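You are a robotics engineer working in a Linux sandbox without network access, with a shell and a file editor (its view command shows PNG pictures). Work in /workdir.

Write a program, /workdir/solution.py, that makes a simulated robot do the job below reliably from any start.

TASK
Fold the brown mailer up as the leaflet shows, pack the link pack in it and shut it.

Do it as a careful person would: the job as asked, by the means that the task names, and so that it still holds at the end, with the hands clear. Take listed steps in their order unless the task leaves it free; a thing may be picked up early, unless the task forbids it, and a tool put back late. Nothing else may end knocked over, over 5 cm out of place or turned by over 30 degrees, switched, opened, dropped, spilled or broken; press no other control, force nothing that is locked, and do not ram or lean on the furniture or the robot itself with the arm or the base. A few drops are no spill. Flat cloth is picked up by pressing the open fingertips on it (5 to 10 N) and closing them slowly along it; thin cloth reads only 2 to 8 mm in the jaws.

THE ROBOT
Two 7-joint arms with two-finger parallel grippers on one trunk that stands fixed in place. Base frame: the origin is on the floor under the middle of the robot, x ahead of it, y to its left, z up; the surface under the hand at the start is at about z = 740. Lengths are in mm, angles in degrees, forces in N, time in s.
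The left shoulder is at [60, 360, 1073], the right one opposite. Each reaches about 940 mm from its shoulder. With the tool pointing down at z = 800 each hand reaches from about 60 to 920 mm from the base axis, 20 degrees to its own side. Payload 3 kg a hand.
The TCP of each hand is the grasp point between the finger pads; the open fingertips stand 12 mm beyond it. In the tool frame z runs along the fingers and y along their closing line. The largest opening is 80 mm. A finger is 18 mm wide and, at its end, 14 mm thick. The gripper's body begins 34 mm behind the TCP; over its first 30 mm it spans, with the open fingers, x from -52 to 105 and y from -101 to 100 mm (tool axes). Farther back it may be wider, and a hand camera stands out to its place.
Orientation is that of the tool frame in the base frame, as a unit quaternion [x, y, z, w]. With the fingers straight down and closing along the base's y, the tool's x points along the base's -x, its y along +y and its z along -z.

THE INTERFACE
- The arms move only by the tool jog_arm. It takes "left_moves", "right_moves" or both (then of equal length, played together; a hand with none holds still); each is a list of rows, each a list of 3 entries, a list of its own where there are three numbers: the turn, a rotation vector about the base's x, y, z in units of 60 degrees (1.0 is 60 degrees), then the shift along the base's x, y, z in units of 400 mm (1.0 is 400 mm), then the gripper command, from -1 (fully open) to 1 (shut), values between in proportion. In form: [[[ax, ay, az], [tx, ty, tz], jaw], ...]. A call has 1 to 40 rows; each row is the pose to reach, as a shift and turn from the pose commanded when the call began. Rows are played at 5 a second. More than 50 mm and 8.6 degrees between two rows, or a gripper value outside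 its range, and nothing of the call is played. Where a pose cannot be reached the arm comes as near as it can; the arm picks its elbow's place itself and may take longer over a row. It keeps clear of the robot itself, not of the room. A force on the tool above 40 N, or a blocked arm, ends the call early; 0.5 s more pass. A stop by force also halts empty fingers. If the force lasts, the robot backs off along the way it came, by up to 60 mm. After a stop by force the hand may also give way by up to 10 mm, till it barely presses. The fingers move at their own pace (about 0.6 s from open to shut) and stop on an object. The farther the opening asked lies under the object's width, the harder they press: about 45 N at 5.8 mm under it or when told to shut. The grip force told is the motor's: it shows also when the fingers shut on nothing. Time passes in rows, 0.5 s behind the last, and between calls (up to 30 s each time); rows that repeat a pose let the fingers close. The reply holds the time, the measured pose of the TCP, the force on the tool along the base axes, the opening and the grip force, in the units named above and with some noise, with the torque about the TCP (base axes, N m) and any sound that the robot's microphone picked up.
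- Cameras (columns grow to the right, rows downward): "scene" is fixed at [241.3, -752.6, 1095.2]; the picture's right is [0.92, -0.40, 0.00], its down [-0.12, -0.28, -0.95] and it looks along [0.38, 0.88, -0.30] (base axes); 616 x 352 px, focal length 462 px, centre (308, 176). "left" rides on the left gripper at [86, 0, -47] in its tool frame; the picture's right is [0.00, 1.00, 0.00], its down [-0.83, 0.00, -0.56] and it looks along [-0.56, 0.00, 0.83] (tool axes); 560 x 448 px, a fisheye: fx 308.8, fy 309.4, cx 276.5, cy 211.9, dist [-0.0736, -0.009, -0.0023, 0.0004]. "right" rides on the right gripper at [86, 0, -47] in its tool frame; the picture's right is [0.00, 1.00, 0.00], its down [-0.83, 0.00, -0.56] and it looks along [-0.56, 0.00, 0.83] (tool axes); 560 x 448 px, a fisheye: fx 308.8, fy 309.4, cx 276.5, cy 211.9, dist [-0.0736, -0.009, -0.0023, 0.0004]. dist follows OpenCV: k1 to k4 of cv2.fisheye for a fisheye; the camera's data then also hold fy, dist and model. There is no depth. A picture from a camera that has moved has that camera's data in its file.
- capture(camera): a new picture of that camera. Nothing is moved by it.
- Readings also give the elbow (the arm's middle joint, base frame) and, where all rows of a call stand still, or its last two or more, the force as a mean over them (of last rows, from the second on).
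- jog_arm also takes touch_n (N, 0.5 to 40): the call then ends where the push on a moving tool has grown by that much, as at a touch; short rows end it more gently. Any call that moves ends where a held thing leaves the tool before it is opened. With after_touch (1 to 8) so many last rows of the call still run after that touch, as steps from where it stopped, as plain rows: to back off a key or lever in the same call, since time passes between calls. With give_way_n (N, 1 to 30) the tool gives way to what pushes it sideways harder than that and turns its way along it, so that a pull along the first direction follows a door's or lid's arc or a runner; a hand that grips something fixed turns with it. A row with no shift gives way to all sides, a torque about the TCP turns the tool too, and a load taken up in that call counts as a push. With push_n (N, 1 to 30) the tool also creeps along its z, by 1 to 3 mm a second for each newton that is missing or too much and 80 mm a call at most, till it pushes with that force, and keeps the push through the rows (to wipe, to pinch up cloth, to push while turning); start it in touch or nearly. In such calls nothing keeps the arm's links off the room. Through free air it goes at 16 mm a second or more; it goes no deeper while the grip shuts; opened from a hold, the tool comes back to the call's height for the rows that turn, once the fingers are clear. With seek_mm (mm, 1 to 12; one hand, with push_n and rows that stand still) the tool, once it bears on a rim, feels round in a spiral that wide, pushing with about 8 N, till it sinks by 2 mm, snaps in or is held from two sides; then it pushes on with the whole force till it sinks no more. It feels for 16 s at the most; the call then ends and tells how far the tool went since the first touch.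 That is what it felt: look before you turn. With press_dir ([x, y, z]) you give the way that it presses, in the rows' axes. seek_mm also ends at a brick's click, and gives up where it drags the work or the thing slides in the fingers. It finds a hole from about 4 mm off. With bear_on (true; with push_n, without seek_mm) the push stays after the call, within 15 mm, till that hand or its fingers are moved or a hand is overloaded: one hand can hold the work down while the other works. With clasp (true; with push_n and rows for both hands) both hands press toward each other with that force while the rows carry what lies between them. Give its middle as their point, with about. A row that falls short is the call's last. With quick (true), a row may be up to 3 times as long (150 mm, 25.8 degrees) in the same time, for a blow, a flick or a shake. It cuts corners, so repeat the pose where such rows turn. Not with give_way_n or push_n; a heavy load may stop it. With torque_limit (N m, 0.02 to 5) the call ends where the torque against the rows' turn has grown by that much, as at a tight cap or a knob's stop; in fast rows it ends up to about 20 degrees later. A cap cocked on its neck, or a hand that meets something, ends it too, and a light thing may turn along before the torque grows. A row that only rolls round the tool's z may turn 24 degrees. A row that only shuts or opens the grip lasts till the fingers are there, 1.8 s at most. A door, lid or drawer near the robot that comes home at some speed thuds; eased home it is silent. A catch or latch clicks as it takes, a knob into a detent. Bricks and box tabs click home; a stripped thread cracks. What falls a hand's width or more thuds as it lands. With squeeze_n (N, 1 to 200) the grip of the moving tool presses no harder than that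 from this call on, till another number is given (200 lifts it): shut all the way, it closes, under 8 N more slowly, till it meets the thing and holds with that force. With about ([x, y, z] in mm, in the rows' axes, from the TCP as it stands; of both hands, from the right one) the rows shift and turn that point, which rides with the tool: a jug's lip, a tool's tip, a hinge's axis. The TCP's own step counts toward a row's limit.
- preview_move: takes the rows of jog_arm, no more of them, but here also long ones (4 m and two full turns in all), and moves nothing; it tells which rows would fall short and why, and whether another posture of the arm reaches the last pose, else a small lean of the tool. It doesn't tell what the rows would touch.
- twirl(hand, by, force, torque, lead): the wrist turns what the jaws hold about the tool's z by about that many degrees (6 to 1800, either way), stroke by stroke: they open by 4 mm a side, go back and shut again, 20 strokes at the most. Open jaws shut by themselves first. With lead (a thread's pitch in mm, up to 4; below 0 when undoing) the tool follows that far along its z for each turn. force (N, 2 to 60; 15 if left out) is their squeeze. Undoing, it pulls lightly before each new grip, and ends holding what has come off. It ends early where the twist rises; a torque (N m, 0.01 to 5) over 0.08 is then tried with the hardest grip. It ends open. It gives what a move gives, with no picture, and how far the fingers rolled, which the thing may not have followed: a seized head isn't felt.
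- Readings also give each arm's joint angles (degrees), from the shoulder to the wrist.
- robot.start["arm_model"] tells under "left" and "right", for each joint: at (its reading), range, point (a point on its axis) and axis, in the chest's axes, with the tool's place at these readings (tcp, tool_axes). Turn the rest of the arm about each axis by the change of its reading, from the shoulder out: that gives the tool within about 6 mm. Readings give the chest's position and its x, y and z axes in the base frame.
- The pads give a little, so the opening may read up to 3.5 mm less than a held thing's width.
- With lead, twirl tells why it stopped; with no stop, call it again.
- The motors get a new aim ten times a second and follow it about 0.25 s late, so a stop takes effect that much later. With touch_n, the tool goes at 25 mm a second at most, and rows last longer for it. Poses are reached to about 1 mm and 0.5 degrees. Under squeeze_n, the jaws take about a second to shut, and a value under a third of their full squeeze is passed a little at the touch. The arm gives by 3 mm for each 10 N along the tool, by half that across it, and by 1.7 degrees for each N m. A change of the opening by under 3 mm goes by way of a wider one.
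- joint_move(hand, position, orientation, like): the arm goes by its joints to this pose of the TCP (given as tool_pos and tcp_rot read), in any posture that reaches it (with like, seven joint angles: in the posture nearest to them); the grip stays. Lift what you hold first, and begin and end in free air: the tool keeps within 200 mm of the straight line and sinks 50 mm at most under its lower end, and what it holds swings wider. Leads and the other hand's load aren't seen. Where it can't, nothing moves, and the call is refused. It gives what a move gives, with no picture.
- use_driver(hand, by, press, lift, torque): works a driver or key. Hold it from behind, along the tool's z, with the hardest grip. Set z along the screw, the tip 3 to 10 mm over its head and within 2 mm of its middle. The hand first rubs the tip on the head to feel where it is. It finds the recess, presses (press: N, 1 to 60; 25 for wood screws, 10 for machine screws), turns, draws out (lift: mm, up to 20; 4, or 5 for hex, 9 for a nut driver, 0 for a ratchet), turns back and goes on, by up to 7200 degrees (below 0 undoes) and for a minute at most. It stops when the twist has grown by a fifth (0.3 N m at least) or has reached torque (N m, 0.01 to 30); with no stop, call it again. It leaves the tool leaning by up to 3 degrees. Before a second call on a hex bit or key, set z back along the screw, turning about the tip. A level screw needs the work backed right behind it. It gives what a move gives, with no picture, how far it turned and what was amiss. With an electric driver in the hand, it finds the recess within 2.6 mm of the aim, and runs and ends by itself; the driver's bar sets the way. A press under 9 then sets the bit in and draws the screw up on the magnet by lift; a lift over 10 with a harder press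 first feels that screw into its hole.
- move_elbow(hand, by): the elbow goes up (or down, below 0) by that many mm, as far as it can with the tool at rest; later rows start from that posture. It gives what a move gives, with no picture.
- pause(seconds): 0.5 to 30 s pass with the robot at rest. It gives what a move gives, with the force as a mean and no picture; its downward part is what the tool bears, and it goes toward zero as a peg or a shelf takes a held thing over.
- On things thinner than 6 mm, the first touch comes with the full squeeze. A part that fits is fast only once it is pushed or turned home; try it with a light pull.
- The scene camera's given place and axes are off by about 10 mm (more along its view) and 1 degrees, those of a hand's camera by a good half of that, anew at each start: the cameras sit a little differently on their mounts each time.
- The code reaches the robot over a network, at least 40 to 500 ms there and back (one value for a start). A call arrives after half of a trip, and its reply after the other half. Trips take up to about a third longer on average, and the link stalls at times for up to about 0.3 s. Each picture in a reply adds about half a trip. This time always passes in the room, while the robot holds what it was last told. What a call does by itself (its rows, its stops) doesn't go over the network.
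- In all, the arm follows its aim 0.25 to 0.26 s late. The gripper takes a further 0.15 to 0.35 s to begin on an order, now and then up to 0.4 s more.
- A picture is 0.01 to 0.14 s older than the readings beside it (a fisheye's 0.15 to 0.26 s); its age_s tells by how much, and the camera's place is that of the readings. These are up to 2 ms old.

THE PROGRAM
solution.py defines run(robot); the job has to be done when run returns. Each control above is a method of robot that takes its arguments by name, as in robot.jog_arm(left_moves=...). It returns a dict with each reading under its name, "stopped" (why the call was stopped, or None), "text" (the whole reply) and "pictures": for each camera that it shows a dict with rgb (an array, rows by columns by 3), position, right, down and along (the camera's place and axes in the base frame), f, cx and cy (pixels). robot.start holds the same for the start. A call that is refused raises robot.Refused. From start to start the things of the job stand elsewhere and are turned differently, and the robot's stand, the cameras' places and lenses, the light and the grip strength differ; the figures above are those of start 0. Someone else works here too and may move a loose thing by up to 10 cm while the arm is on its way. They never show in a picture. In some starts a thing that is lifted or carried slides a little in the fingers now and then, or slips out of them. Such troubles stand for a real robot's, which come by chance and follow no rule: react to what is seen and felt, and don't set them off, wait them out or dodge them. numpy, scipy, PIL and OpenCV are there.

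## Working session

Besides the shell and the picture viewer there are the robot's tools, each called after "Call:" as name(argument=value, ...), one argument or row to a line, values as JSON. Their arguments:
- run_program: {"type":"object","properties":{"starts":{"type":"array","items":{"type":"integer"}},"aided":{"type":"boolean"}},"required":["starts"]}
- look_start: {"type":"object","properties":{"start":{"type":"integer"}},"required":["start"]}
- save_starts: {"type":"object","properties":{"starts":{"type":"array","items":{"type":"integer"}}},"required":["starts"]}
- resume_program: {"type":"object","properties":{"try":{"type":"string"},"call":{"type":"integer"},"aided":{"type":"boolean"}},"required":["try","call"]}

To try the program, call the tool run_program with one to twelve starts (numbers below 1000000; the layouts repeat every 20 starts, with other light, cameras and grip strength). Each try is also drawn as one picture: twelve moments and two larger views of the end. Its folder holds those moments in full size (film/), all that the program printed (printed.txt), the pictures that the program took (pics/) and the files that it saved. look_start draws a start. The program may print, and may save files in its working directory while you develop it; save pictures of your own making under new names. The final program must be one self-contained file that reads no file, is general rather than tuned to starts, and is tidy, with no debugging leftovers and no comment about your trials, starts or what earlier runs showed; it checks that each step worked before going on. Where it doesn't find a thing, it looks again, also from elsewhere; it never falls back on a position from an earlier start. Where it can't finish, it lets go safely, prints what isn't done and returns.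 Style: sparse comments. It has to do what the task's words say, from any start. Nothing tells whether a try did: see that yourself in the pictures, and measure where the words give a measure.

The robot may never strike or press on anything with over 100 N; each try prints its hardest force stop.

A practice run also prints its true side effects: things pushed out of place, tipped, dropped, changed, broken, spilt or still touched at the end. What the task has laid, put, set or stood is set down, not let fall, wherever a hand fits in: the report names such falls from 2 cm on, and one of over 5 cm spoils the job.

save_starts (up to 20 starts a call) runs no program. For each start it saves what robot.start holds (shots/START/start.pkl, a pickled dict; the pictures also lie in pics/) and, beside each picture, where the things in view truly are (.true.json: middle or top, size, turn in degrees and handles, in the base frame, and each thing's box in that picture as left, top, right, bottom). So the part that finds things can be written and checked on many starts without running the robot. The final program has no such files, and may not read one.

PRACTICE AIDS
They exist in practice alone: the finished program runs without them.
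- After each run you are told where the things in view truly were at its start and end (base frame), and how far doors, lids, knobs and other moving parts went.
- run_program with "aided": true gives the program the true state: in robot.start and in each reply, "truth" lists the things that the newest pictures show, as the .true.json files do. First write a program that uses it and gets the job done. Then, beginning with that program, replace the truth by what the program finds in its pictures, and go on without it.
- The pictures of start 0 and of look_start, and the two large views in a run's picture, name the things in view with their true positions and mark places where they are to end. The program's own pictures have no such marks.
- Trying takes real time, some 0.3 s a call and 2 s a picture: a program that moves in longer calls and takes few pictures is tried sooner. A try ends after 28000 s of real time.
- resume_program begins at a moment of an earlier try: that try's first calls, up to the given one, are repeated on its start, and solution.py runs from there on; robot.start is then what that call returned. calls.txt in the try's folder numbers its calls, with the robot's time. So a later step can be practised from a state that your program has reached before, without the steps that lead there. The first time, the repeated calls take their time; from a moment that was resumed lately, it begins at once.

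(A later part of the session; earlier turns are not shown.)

View /workdir/dev/ov0.png

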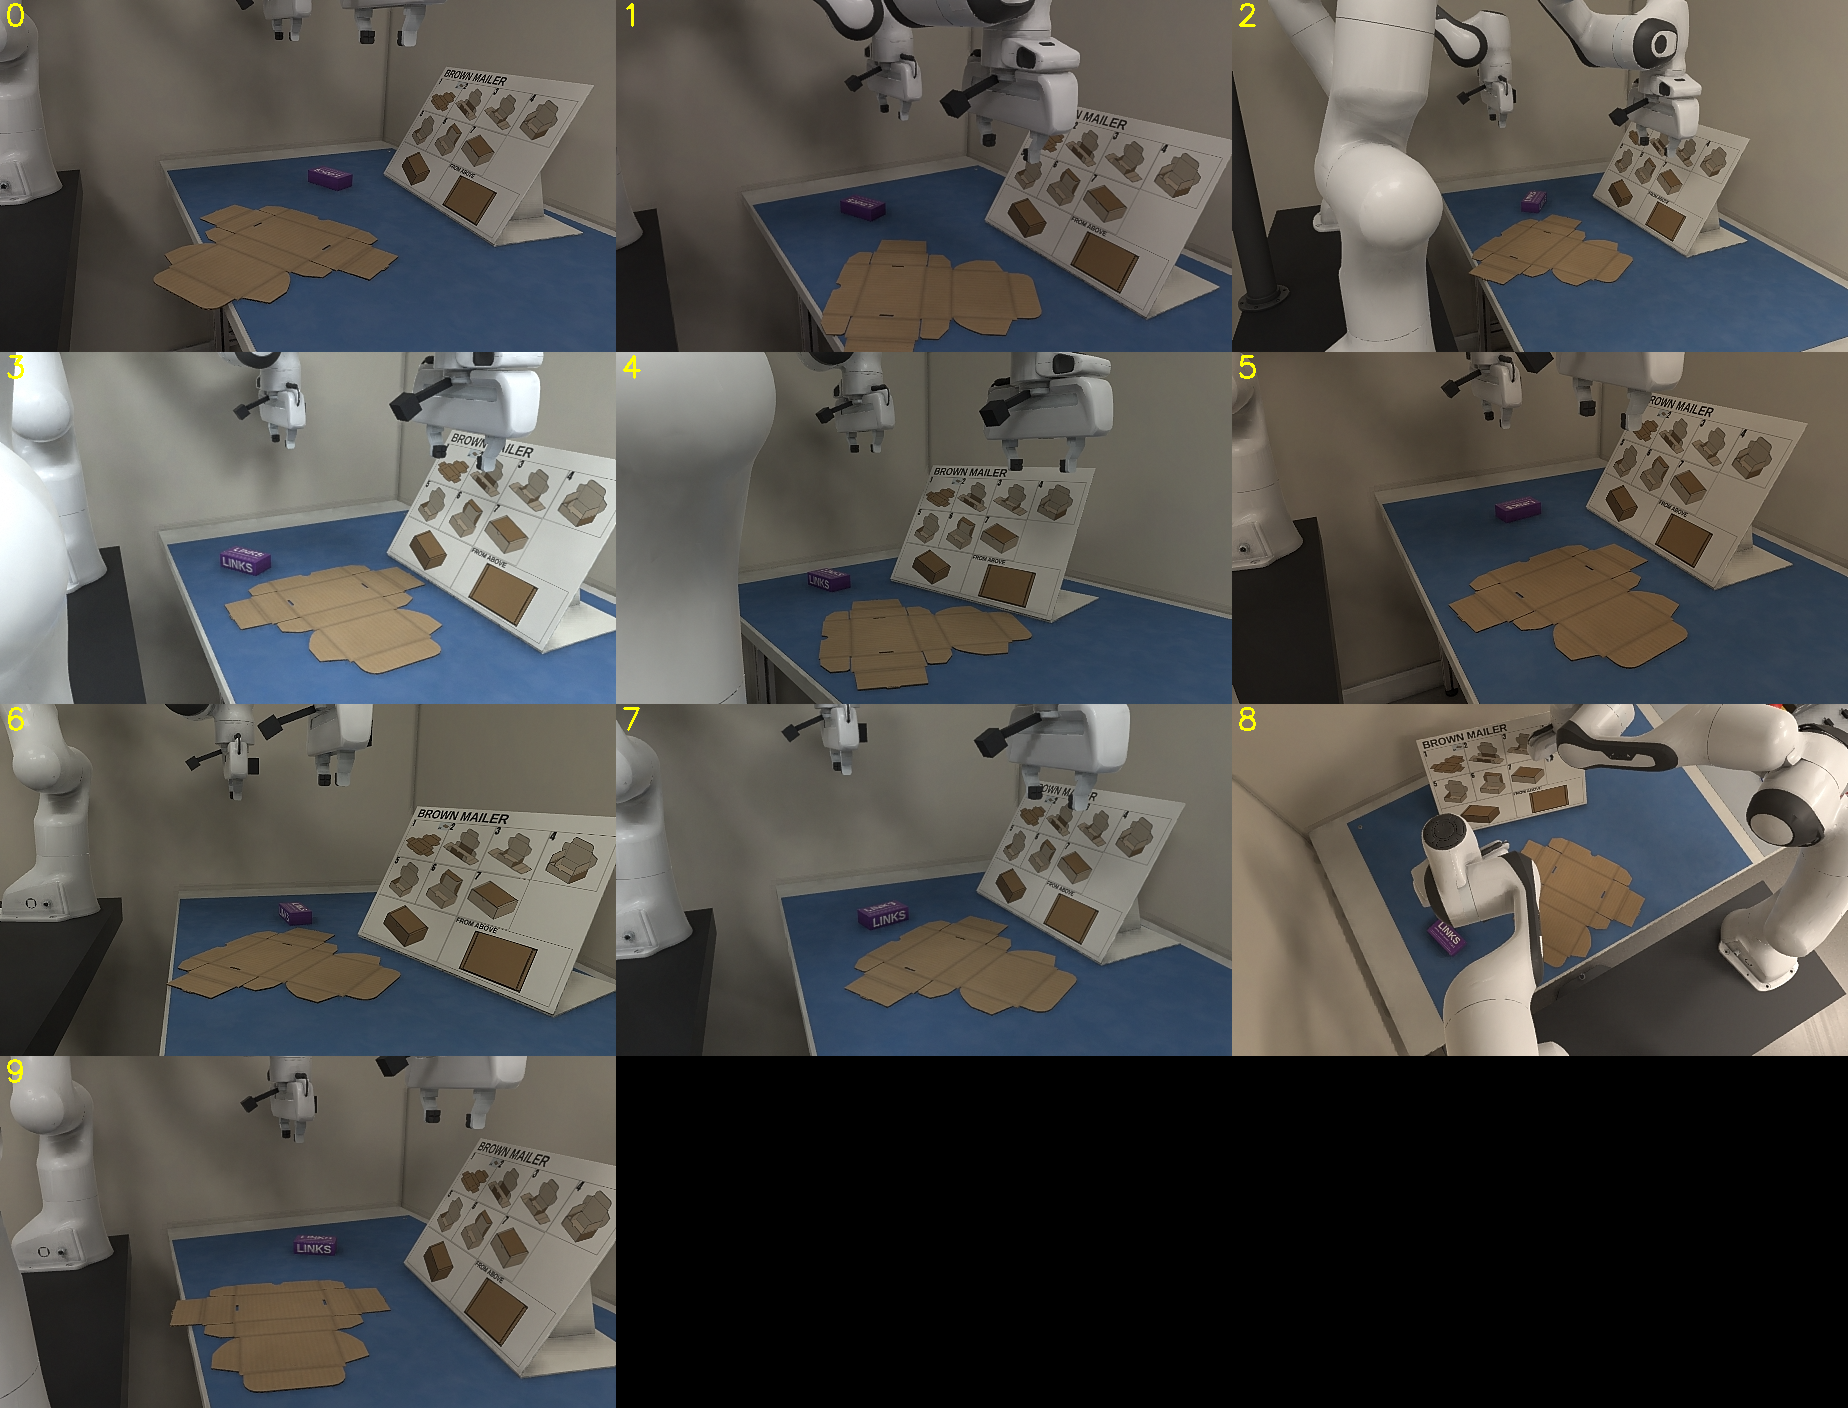

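View /workdir/dev/ov1.png

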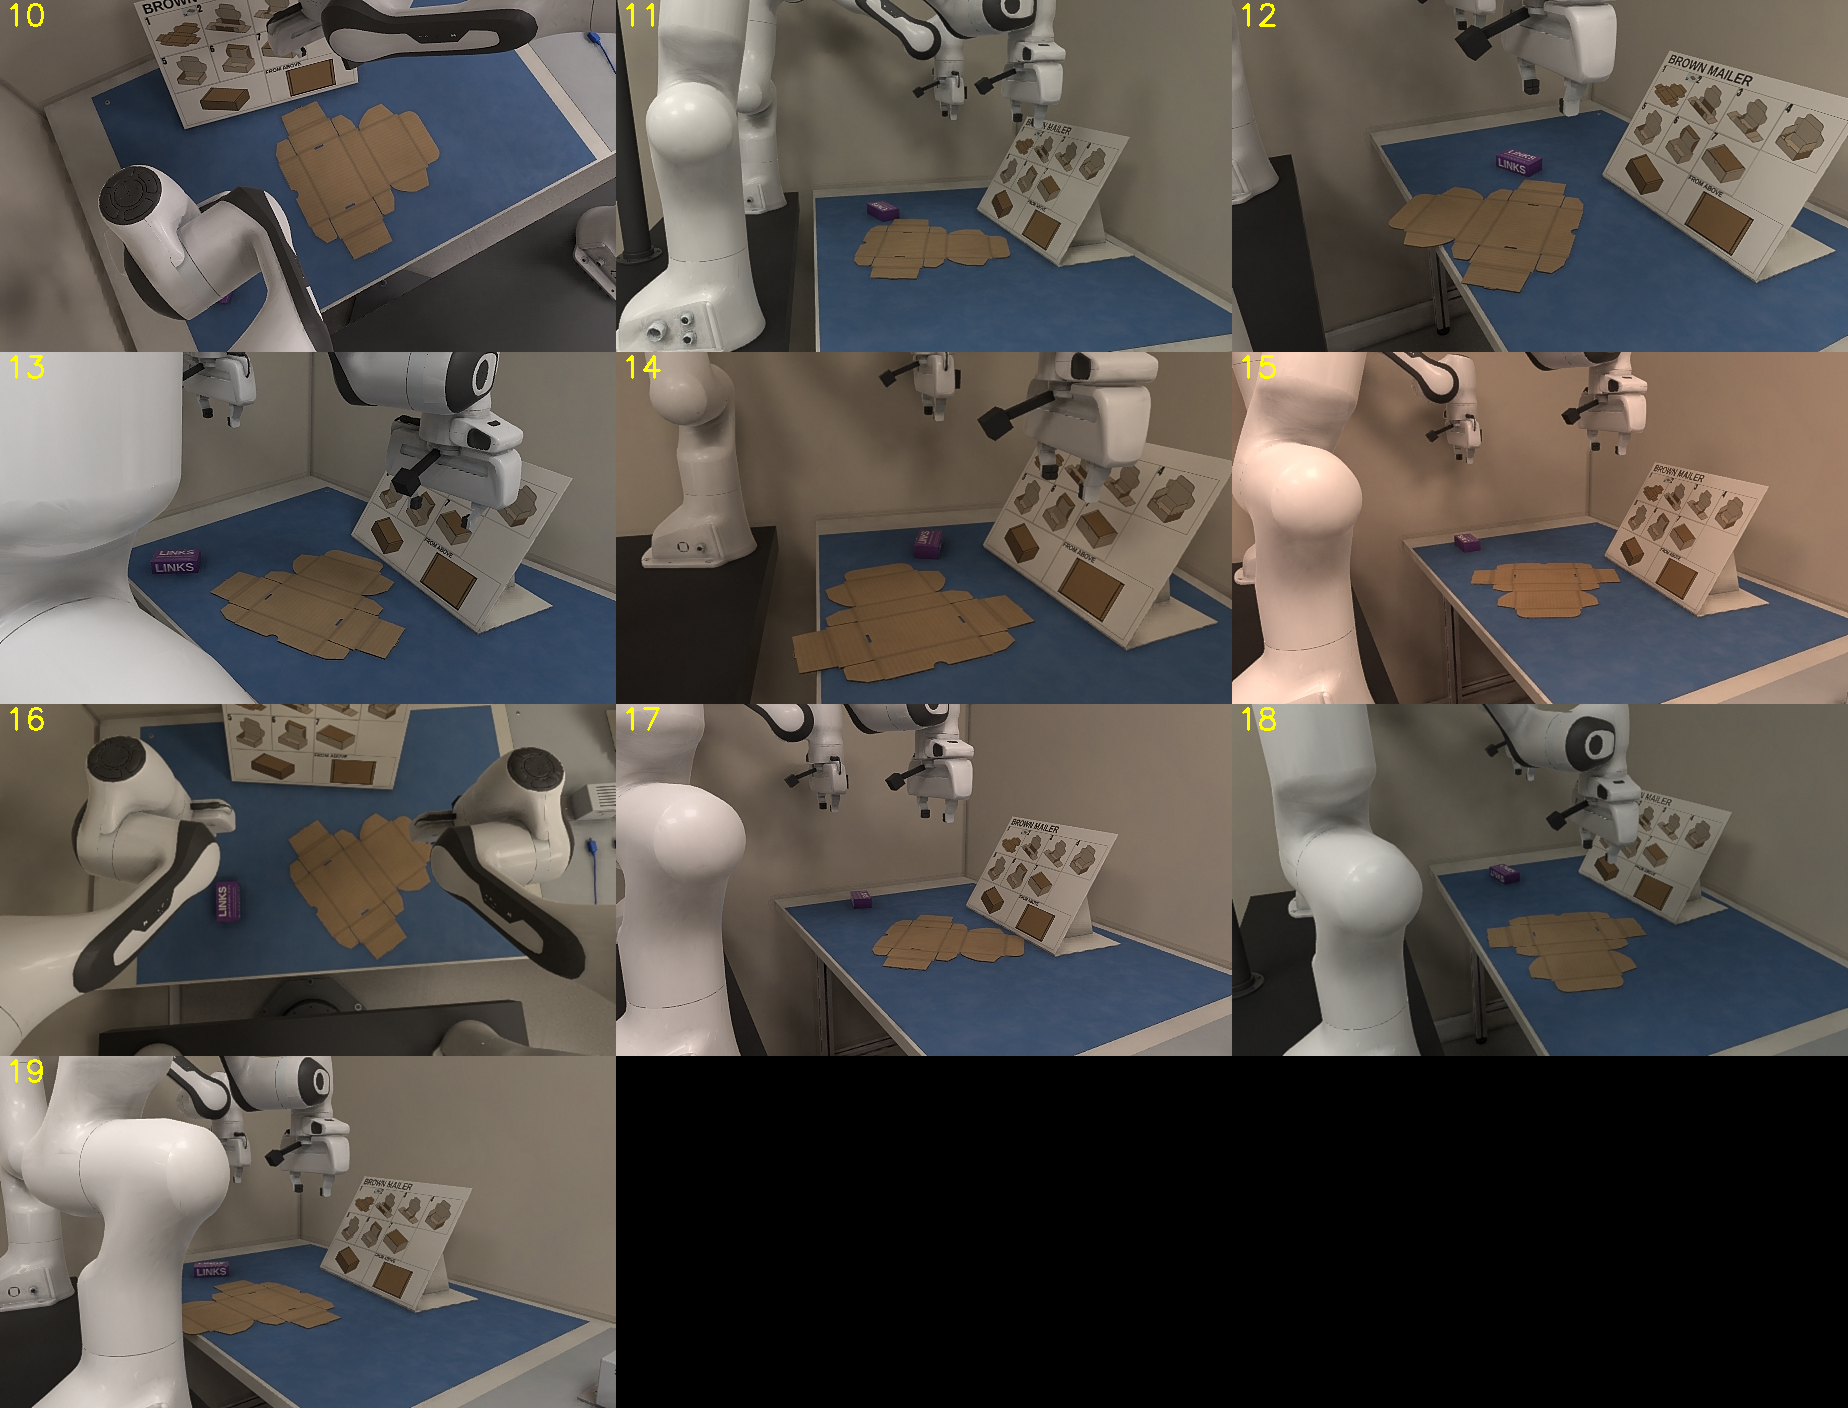

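```bash
cd /workdir; python3 -c "
import json
for s in range(20):
    T={}
    for c in ['scene','left','right']:
        for t in json.load(open(f'shots/{s}/pics/000_{c}.true.json'))['things']: T[t['name']]=t
    l=T.get('leaflet'); 
    if l: l.pop('box')
    print(s,l)
import numpy as np
T={}
for s in range(20):
  for c in ['scene','left','right']:
    th=json.load(open(f'shots/{s}/pics/000_{c}.true.json'))['things']
    D={t['name']:t for t in th}
    if 'brown mailer' not in D: continue
    m=D['brown mailer']; a=np.radians(m['yaw']); R=np.array([[np.cos(a),np.sin(a),0],[-np.sin(a),np.cos(a),0],[0,0,1]])
    for n,t in D.items():
        if n.startswith('brown'):
            for k in ['centre','pivot','top']:
                if k in t: T.setdefault((n,k),[]).append(R@(np.array(t[k])-m['centre']))
            if 'handles' in t: T.setdefault((n,'handle'),[]).append(R@(np.array(t['handles'][0])-m['centre']))
            if 'axis' in t: T.setdefault((n,'axis'),[]).append(R@(np.array(t['axis'])))
for k in sorted(T): print(k,np.round(np.mean(T[k],0),1),np.round(np.std(T[k],0),1),len(T[k]))
"; python3 -c "import mujoco" ; python3 -c "import matplotlib"; python3 -c "import cv2,scipy,numpy;print(cv2.__version__,scipy.__version__,numpy.__version__)"; which gcc g++ cc
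```

```text
0 None
1 {'name': 'leaflet', 'centre': [890.0, -162.0, 873.0], 'size': [420.0, 193.0, 265.0], 'yaw': -91.0, 'tilt': 0, 'foot_top_z': [740.0, 1005.0]}
2 {'name': 'leaflet', 'centre': [801.0, 53.0, 873.0], 'size': [420.0, 193.0, 265.0], 'yaw': -86.0, 'tilt': 0, 'foot_top_z': [740.0, 1005.0]}
3 {'name': 'leaflet', 'centre': [799.0, -20.0, 873.0], 'size': [420.0, 193.0, 265.0], 'yaw': -90.0, 'tilt': 0, 'foot_top_z': [740.0, 1005.0]}
4 {'name': 'leaflet', 'centre': [744.0, 14.0, 873.0], 'size': [420.0, 193.0, 265.0], 'yaw': -81.0, 'tilt': 0, 'foot_top_z': [740.0, 1005.0]}
5 None
6 {'name': 'leaflet', 'centre': [840.0, -117.0, 873.0], 'size': [420.0, 193.0, 265.0], 'yaw': -71.0, 'tilt': 0, 'foot_top_z': [740.0, 1005.0]}
7 None
8 {'name': 'leaflet', 'centre': [753.0, -2.0, 873.0], 'size': [420.0, 193.0, 265.0], 'yaw': -105.0, 'tilt': 0, 'foot_top_z': [740.0, 1005.0]}
9 {'name': 'leaflet', 'centre': [786.0, -165.0, 873.0], 'size': [420.0, 193.0, 265.0], 'yaw': -99.0, 'tilt': 0, 'foot_top_z': [740.0, 1005.0]}
10 {'name': 'leaflet', 'centre': [768.0, 120.0, 873.0], 'size': [420.0, 193.0, 265.0], 'yaw': -101.0, 'tilt': 0, 'foot_top_z': [740.0, 1005.0]}
11 {'name': 'leaflet', 'centre': [781.0, -41.0, 873.0], 'size': [420.0, 193.0, 265.0], 'yaw': -86.0, 'tilt': 0, 'foot_top_z': [740.0, 1005.0]}
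12 None
13 {'name': 'leaflet', 'centre': [840.0, -104.0, 873.0], 'size': [420.0, 193.0, 265.0], 'yaw': -105.0, 'tilt': 0, 'foot_top_z': [740.0, 1005.0]}
14 {'name': 'leaflet', 'centre': [755.0, 66.0, 873.0], 'size': [420.0, 193.0, 265.0], 'yaw': -80.0, 'tilt': 0, 'foot_top_z': [740.0, 1005.0]}
15 {'name': 'leaflet', 'centre': [897.0, -163.0, 873.0], 'size': [420.0, 193.0, 265.0], 'yaw': -98.0, 'tilt': 0, 'foot_top_z': [740.0, 1005.0]}
16 None
17 None
18 None
19 {'name': 'leaflet', 'centre': [816.0, -56.0, 873.0], 'size': [420.0, 193.0, 265.0], 'yaw': -99.0, 'tilt': 0, 'foot_top_z': [740.0, 1005.0]}
('brown mailer', 'centre') [0. 0. 0.] [0. 0. 0.] 60
('brown mailer back wall', 'axis') [1. 0. 0.] [0. 0. 0.] 60
('brown mailer back wall', 'centre') [ 0.  75.5  0. ] [0.5 0.4 0. ] 60
('brown mailer back wall', 'pivot') [ 0.1 51.4  0. ] [0.3 0.4 0. ] 60
('brown mailer front wall', 'axis') [-1. -0.  0.] [0. 0. 0.] 42
('brown mailer front wall', 'centre') [  0.  -75.2   0. ] [0.6 0.4 0. ] 42
('brown mailer front wall', 'pivot') [  0.2 -51.5   0. ] [0.7 0.5 0. ] 42
('brown mailer inside', 'top') [0. 4. 2.] [0.4 0.3 0.2] 60
('brown mailer left back ear', 'axis') [-0.  1.  0.] [0. 0. 0.] 51
('brown mailer left back ear', 'centre') [-102.   74.    0.] [0.4 0.7 0. ] 51
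('brown mailer left back ear', 'handle') [-119.4   70.2    0. ] [0.4 0.8 0. ] 51
('brown mailer left back ear', 'pivot') [-79.8  76.1   0. ] [0.4 0.4 0. ] 51
('brown mailer left front ear', 'axis') [-0.  1.  0.] [0. 0. 0.] 45
('brown mailer left front ear', 'centre') [-102.   -74.4    0. ] [0.6 0.5 0. ] 45
('brown mailer left front ear', 'handle') [-119.3  -70.5    0. ] [0.6 0.8 0. ] 45
('brown mailer left front ear', 'pivot') [-79.9 -76.4   0. ] [0.7 0.6 0. ] 45
('brown mailer left inner wall', 'axis') [-0.  1.  0.] [0. 0. 0.] 42
('brown mailer left inner wall', 'centre') [-161.4    0.     0. ] [0.4 0.7 0. ] 42
('brown mailer left inner wall', 'handle') [-177.1    0.     0. ] [0.3 0.9 0. ] 42
('brown mailer left inner wall', 'pivot') [-138.1   -0.2    0. ] [0.3 0.7 0. ] 42
('brown mailer left lid wing', 'axis') [-0.  1.  0.] [0. 0. 0.] 48
('brown mailer left lid wing', 'centre') [-89.  150.6   0. ] [0.7 0.4 0. ] 48
('brown mailer left lid wing', 'handle') [-103.   161.7    0. ] [0.7 0.5 0. ] 48
('brown mailer left lid wing', 'pivot') [-72.  147.7   0. ] [0.7 0.4 0. ] 48
('brown mailer left outer wall', 'axis') [-0.  1.  0.] [0. 0. 0.] 45
('brown mailer left outer wall', 'centre') [-1.075e+02 -1.000e-01  0.000e+00] [0.4 0.6 0. ] 45
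('brown mailer left outer wall', 'pivot') [-83.3  -0.    0. ] [0.3 0.5 0. ] 45
('brown mailer left wall top', 'axis') [-0.  1.  0.] [0. 0. 0.] 42
('brown mailer left wall top', 'centre') [-1.348e+02 -1.000e-01  0.000e+00] [0.4 0.7 0. ] 42
('brown mailer left wall top', 'pivot') [-1.313e+02  1.000e-01  0.000e+00] [0.3 0.6 0. ] 42
('brown mailer lid', 'axis') [1. 0. 0.] [0. 0. 0.] 60
('brown mailer lid', 'centre') [1.000e-01 1.495e+02 0.000e+00] [0.7 0.4 0. ] 60
('brown mailer lid', 'pivot') [-0.1 99.4  0. ] [0.5 0.3 0. ] 60
('brown mailer right back ear', 'axis') [ 0. -1.  0.] [0. 0. 0.] 48
('brown mailer right back ear', 'centre') [102.   74.1   0. ] [0.5 0.6 0. ] 48
('brown mailer right back ear', 'handle') [119.4  70.1   0. ] [0.5 0.6 0. ] 48
('brown mailer right back ear', 'pivot') [79.9 76.2  0. ] [0.5 0.5 0. ] 48
('brown mailer right front ear', 'axis') [ 0. -1.  0.] [0. 0. 0.] 36
('brown mailer right front ear', 'centre') [102.  -74.4   0. ] [0.8 0.8 0. ] 36
('brown mailer right front ear', 'handle') [119.4 -70.3   0. ] [0.7 0.7 0. ] 36
('brown mailer right front ear', 'pivot') [ 79.8 -76.3   0. ] [0.6 0.5 0. ] 36
('brown mailer right inner wall', 'axis') [ 0. -1.  0.] [0. 0. 0.] 36
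('brown mailer right inner wall', 'centre') [ 1.615e+02 -1.000e-01  0.000e+00] [0.3 1.  0. ] 36
('brown mailer right inner wall', 'handle') [1.774e+02 1.000e-01 0.000e+00] [0.4 1.  0. ] 36
('brown mailer right inner wall', 'pivot') [ 1.382e+02 -1.000e-01  0.000e+00] [0.5 0.8 0. ] 36
('brown mailer right lid wing', 'axis') [ 0. -1.  0.] [0. 0. 0.] 45
('brown mailer right lid wing', 'centre') [ 89.1 150.6   0. ] [0.7 0.6 0. ] 45
('brown mailer right lid wing', 'handle') [103.2 161.5   0. ] [0.8 0.6 0. ] 45
('brown mailer right lid wing', 'pivot') [ 72.  147.7   0. ] [0.8 0.5 0. ] 45
('brown mailer right outer wall', 'axis') [ 0. -1.  0.] [0. 0. 0.] 45
('brown mailer right outer wall', 'centre') [107.6  -0.2   0. ] [0.5 0.6 0. ] 45
('brown mailer right outer wall', 'pivot') [83.4 -0.1  0. ] [0.5 0.5 0. ] 45
('brown mailer right wall top', 'axis') [ 0. -1.  0.] [0. 0. 0.] 45
('brown mailer right wall top', 'centre') [ 1.35e+02 -1.00e-01  0.00e+00] [0.4 0.7 0. ] 45
('brown mailer right wall top', 'pivot') [131.3   0.    0. ] [0.4 0.8 0. ] 45
('brown mailer tuck flap', 'axis') [1. 0. 0.] [0. 0. 0.] 51
('brown mailer tuck flap', 'centre') [ 2.000e-01  2.196e+02 -1.000e-01] [1.  0.5 0.2] 51
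('brown mailer tuck flap', 'handle') [ 1.000e-01  2.322e+02 -1.000e-01] [1.1 0.5 0.2] 51
('brown mailer tuck flap', 'pivot') [1.00e-01 1.99e+02 0.00e+00] [0.8 0.4 0. ] 51
4.12.0 1.16.1 2.3.5Traceback (most recent call last):
  File "<string>", line 1, in <module>
    import matplotlib
ModuleNotFoundError: No module named 'matplotlib'
which: no gcc in (/usr/local/sbin:/usr/local/bin:/usr/sbin:/usr/bin:/sbin:/bin)
which: no g++ in (/usr/local/sbin:/usr/local/bin:/usr/sbin:/usr/bin:/sbin:/bin)
which: no cc in (/usr/local/sbin:/usr/local/bin:/usr/sbin:/usr/bin:/sbin:/bin)
```

Call:
run_program(
  starts=[1],
  aided=true,
)

```text
start 1: the program ran to its end; ended at 21 s after 19 calls; force stops 0; side effects: none; picture: runs/003_start1/film.png
truly, at the start (base frame, mm): brown mailer middle [491.0, -103.0, 741.0], turned -124.0 degrees; link pack middle [579.0, 228.0, 755.0], turned 115.0 degrees; brown mailer inside top [494.0, -105.0, 743.0], turned -124.0 degrees; brown mailer right lid wing middle [567.0, -261.0, 741.0], turned to 0.0 degrees (shut 90.0, open 0.0); brown mailer lid middle [615.0, -186.0, 741.0], turned to -0.0 degrees (shut 90.0, open 0.0); brown mailer tuck flap middle [673.0, -225.0, 741.0], turned to -0.0 degrees (shut 90.0, open 0.0); brown mailer back wall middle [554.0, -145.0, 741.0], turned to -0.0 degrees (shut 90.0, open 0.0); brown mailer right back ear middle [496.0, -229.0, 741.0], turned to 0.0 degrees (shut 90.0, open 0.0); brown mailer left lid wing middle [666.0, -113.0, 741.0], turned to 0.0 degrees (shut 90.0, open 0.0); brown mailer left inner wall middle [581.0, 31.0, 741.0], turned to 0.0 degrees (shut 90.0, open 0.0); brown mailer left back ear middle [609.0, -59.0, 741.0], turned to 0.0 degrees (shut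 90.0, open 0.0); brown mailer left wall top middle [566.0, 9.0, 741.0], turned to -0.0 degrees (shut 90.0, open 0.0); brown mailer right outer wall middle [431.0, -192.0, 741.0], turned to -0.0 degrees (shut 90.0, open 0.0); brown mailer right wall top middle [416.0, -215.0, 741.0], turned to -0.0 degrees (shut 90.0, open 0.0); leaflet middle [890.0, -162.0, 873.0], turned -91.0 degrees; brown mailer right inner wall middle [401.0, -237.0, 741.0], turned to 0.0 degrees (shut 90.0, open 0.0)
truly, at the end (base frame, mm): brown mailer middle [491.0, -103.0, 741.0], turned -124.0 degrees; link pack middle [579.0, 228.0, 755.0], turned 115.0 degrees; brown mailer inside top [494.0, -105.0, 743.0], turned -124.0 degrees; brown mailer right outer wall middle [431.0, -192.0, 741.0], turned to -0.0 degrees (shut 90.0, open 0.0); brown mailer right wall top middle [416.0, -215.0, 741.0], turned to -0.0 degrees (shut 90.0, open 0.0); brown mailer right back ear middle [496.0, -229.0, 741.0], turned to 0.0 degrees (shut 90.0, open 0.0); brown mailer right inner wall middle [401.0, -237.0, 741.0], turned to 0.0 degrees (shut 90.0, open 0.0); brown mailer right front ear middle [373.0, -146.0, 741.0], turned to -0.0 degrees (shut 90.0, open 0.0); brown mailer back wall middle [554.0, -145.0, 741.0], turned to -0.0 degrees (shut 90.0, open 0.0); brown mailer front wall middle [429.0, -61.0, 741.0], turned to 0.0 degrees (shut 90.0, open 0.0); brown mailer right lid wing middle [567.0, -261.0, 741.0], turned to 0.0 degrees (shut 90.0, open 0.0); brown mailer lid middle [615.0, -186.0, 741.0], turned to -0.0 degrees (shut 90.0, open 0.0); brown mailer left outer wall middle [551.0, -14.0, 741.0], turned to -0.0 degrees (shut 90.0, open 0.0); brown mailer left back ear middle [609.0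, -59.0, 741.0], turned to 0.0 degrees (shut 90.0, open 0.0); brown mailer left front ear middle [486.0, 23.0, 741.0], turned to -0.0 degrees (shut 90.0, open 0.0); brown mailer left lid wing middle [666.0, -113.0, 741.0], turned to 0.0 degrees (shut 90.0, open 0.0)
truly, parts that move: brown mailer right lid wing turns from 90 (shut) to 0 (open) degrees: 0 at the start, 0 to 0 on the way, 0 at the end; brown mailer lid turns from 90 (shut) to 0 (open) degrees: -0 at the start, -0 to -0 on the way, -0 at the end; brown mailer tuck flap turns from 90 (shut) to 0 (open) degrees: -0 at the start, -0 to -0 on the way, -0 at the end; brown mailer back wall turns from 90 (shut) to 0 (open) degrees: -0 at the start, -0 to -0 on the way, -0 at the end; brown mailer right back ear turns from 90 (shut) to 0 (open) degrees: 0 at the start, 0 to 0 on the way, 0 at the end; brown mailer left lid wing turns from 90 (shut) to 0 (open) degrees: 0 at the start, 0 to 0 on the way, 0 at the end; brown mailer left inner wall turns from 90 (shut) to 0 (open) degrees: 0 at the start, 0 to 0 on the way, 0 at the end; brown mailer left back ear turns from 90 (shut) to 0 (open) degrees: 0 at the start, 0 to 0 on the way, 0 at the end
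s allow a turn about the tool's z of", 'chest position', 'chest axes', 'truth', 'pictures'] []
time: 17.1
left_tool_pos: [653.8, 211.8, 979.5]
left_tcp_rot: [0.0, 1.0, 0.0, 0.0]
left_ft_force: [1.2, 0.2, -0.3]
left_wrist_torque: [-0.02, -0.02, 0.01]
left_grip_width: 79.9
left_grasp_force: 0.1
left_joint angles: [10.5, 16.5, 3.8, 110.8, -1.4, 52.8, 15.0]
left_elbow: [223.8, 323.4, 1352.6]
right_tool_pos: [662.1, -179.6, 864.1]
right_tcp_rot: [0.0, 0.98, 0.0, -0.2]
right_ft_force: [-0.3, 0.0, 0.4]
right_wrist_torque: [-0.07, -0.07, -0.01]
right_grip_width: 80.0
right_grasp_force: 0.1
right_joint angles: [7.8, 41.6, 9.0, 86.3, 0.2, 74.8, 15.7]
right_elbow: [327.1, -310.1, 1257.3]
right joints allow a turn about the tool's z of: [110.0, -250.0]
chest position: [-0.1, 0.1, 1073.1]
chest axes: [[1.0, 0.0, 0.0001], [0.0, 1.0, -0.0001], [-0.0001, 0.0001, 1.0]] ['stopped', 'text', 'time', 'left_tool_pos', 'left_tcp_rot', 'left_ft_force', 'left_wrist_torque', 'left_grip_width', 'left_grasp_force', 'left_joint angles', 'left_elbow', 'right_tool_pos', 'right_tcp_rot', 'right_ft_force', 'right_wrist_torque', 'right_grip_width', 'right_grasp_force', 'right_joint angles', 'right_elbow', "right joints allow a turn about the tool's z of", 'chest position', 'chest axes', 'truth', 'pictures'] []
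time: 19.6
left_tool_pos: [653.8, 211.8, 979.4]
left_tcp_rot: [-0.001, 1.0, 0.0, 0.0]
left_ft_force: [0.1, 0.6, -0.1]
left_wrist_torque: [0.01, 0.0, -0.03]
left_grip_width: 79.9
left_grasp_force: 0.2
left_joint angles: [10.5, 16.5, 3.8, 110.7, -1.3, 52.8, 15.0]
left_elbow: [223.8, 323.4, 1352.6]
right_tool_pos: [459.9, -179.1, 822.6]
right_tcp_rot: [0.002, 0.98, 0.0, -0.197]
right_ft_force: [-0.2, 1.2, -0.5]
right_wrist_torque: [0.02, -0.02, 0.01]
right_grip_width: 0.0
right_grasp_force: 23.4
right_joint angles: [8.7, 18.9, 12.8, 133.6, 5.4, 49.3, 17.4]
right_elbow: [233.9, -312.3, 1345.8]
right joints allow a turn about the tool's z of: [110.0, -270.0]
chest position: [-0.1, 0.0, 1073.1]
chest axes: [[1.0, 0.0, 0.0001], [0.0, 1.0, 0.0], [-0.0001, 0.0, 1.0]] ['stopped', 'text', 'time', 'left_tool_pos', 'left_tcp_rot', 'left_ft_force', 'left_wrist_torque', 'left_grip_width', 'left_grasp_force', 'left_joint angles', 'left_elbow', 'right_tool_pos', 'right_tcp_rot', 'right_ft_force', 'right_wrist_torque', 'right_grip_width', 'right_grasp_force', 'right_joint angles', 'right_elbow', "right joints allow a turn about the tool's z of", 'chest position', 'chest axes', 'truth', 'pictures'] []
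```

```bash
cd /workdir; ls runs/003_start1 runs/003_start1/pics; cat runs/003_start1/calls.txt | cut -c1-200; python3 -c "
import cv2,glob,numpy as np
f=sorted(glob.glob('runs/003_start1/pics/*right.png'))
print(f)
im=[cv2.imread(x) for x in f[1:]]
cv2.imwrite('dev/t.png',np.vstack([np.hstack(im[i*3:i*3+3]) for i in range(3)]))
"
```

```text
runs/003_start1:
calls.txt
film
film.png
pics
printed.txt
solution.py

runs/003_start1/pics:
000_left.json
000_left.png
000_right.json
000_right.png
000_scene.json
000_scene.png
002_right.json
002_right.png
004_right.json
004_right.png
007_right.json
007_right.png
009_right.json
009_right.png
011_right.json
011_right.png
014_right.json
014_right.png
016_right.json
016_right.png
018_right.json
018_right.png
021_right.json
021_right.png
022_scene.json
022_scene.png
1 1.5 s jog_arm
2 1.8 s capture
3 3.6 s jog_arm
4 4.0 s capture
5 6.1 s jog_arm
6 6.4 s capture
7 8.0 s jog_arm
8 8.3 s capture
9 10.4 s jog_arm
10 10.7 s capture
11 13.1 s jog_arm
12 13.4 s capture
13 15.0 s jog_arm
14 15.3 s capture
15 17.1 s jog_arm
16 17.4 s capture
17 19.6 s jog_arm
18 19.9 s capture
19 20.4 s capture
['runs/003_start1/pics/000_right.png', 'runs/003_start1/pics/002_right.png', 'runs/003_start1/pics/004_right.png', 'runs/003_start1/pics/007_right.png', 'runs/003_start1/pics/009_right.png', 'runs/003_start1/pics/011_right.png', 'runs/003_start1/pics/014_right.png', 'runs/003_start1/pics/016_right.png', 'runs/003_start1/pics/018_right.png', 'runs/003_start1/pics/021_right.png']
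```

View /workdir/dev/t.png

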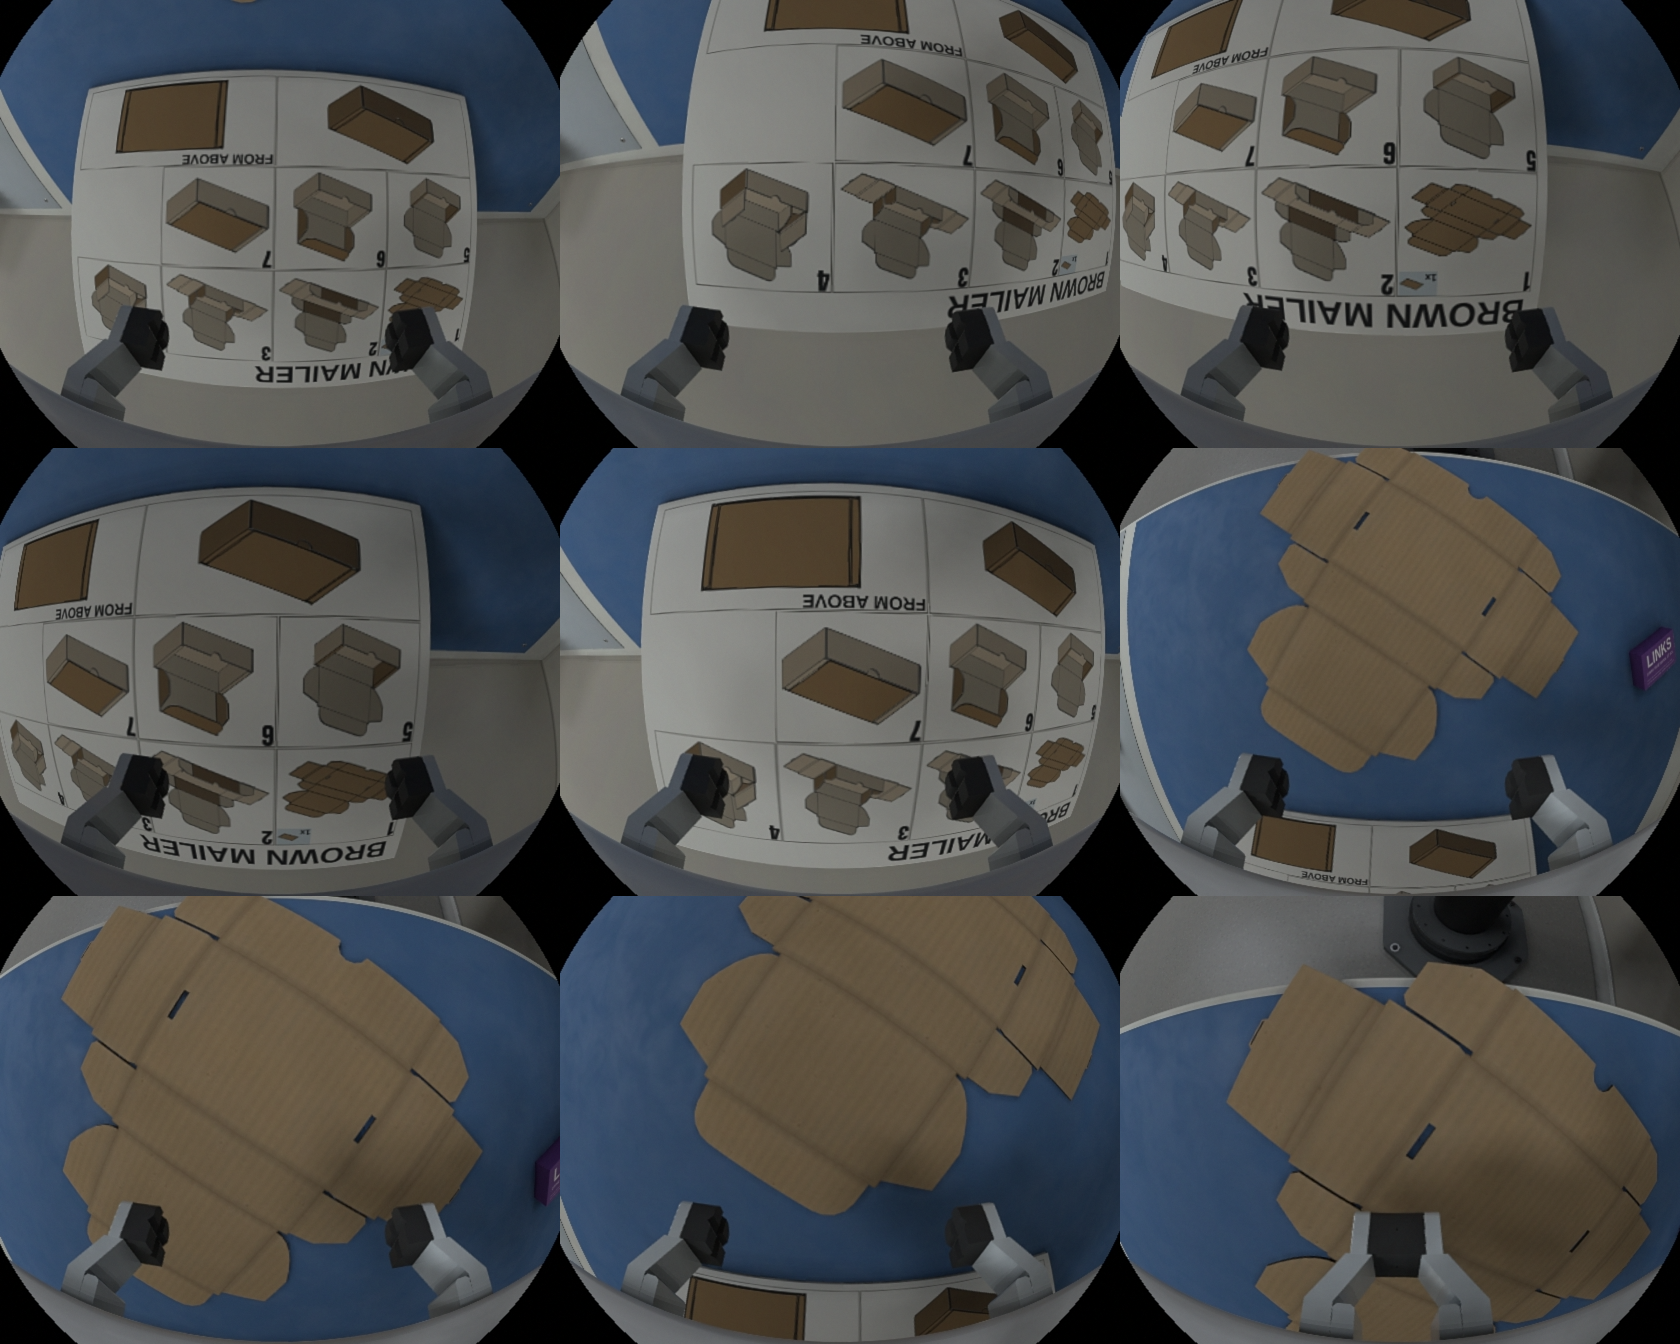

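```bash
cd /workdir; cat > dev/cam.py <<'E'
import json,numpy as np,cv2
def load(p):
    d=json.load(open(p+'.json')); d['rgb']=cv2.imread(p+'.png')[:,:,::-1].copy(); return d
def project(d,P):
    P=np.asarray(P,float)-d['position']
    x,y,z=P@np.array(d['right']),P@np.array(d['down']),P@np.array(d['along'])
    if d.get('model')=='fisheye':
        r=np.hypot(x,y)+1e-9; t=np.arctan2(r,z); k=d['dist']
        td=t*(1+k[0]*t**2+k[1]*t**4+k[2]*t**6+k[3]*t**8)
        return np.stack([d['f']*td*x/r+d['cx'],d['fy']*td*y/r+d['cy']],-1)
    return np.stack([d['f']*x/z+d['cx'],d.get('fy',d['f'])*y/z+d['cy']],-1)
def ortho(d,c,yaw,xr,yr,s,z):
    a=np.radians(yaw); X,Y=np.meshgrid(np.arange(xr[0],xr[1],1/s),np.arange(yr[1],yr[0],-1/s))
    P=np.stack([c[0]+X*np.cos(a)-Y*np.sin(a),c[1]+X*np.sin(a)+Y*np.cos(a),X*0+z],-1)
    uv=project(d,P).astype(np.float32)
    return cv2.remap(d['rgb'],uv[...,0],uv[...,1],cv2.INTER_CUBIC)
E
cd dev; python3 -c "
from cam import *
R='../runs/003_start1/pics/'
a=cv2.imread(R+'004_right.png')[165:300,125:420]; b=cv2.imread(R+'007_right.png')[45:300,130:430]
a=cv2.resize(a[::-1,::-1],None,fx=3,fy=3,interpolation=cv2.INTER_CUBIC); b=cv2.resize(b[::-1,::-1],None,fx=3,fy=3,interpolation=cv2.INTER_CUBIC)
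o=np.zeros((765+405,900,3),np.uint8); o[:765]=b; o[765:,:885]=a
cv2.imwrite('t.png',np.clip(o*1.7,0,255).astype(np.uint8))
d=load(R+'016_right'); o=ortho(d,[491,-103],-124,(-200,200),(-110,250),3,743)
d=load(R+'014_right'); o=ortho(d,[491,-103],-124,(-200,200),(-110,250),3,743)
o=np.clip(o*1.6,0,255).astype(np.uint8)
for x in range(-200,200,20):
  for y in range(-100,250,20): cv2.circle(o,((x+200)*3,(250-y)*3),1,(255,0,0) if x and y else (255,255,0),-1)
cv2.imwrite('t2.png',o[:,:,::-1])
"
```

```text
(no output)
```

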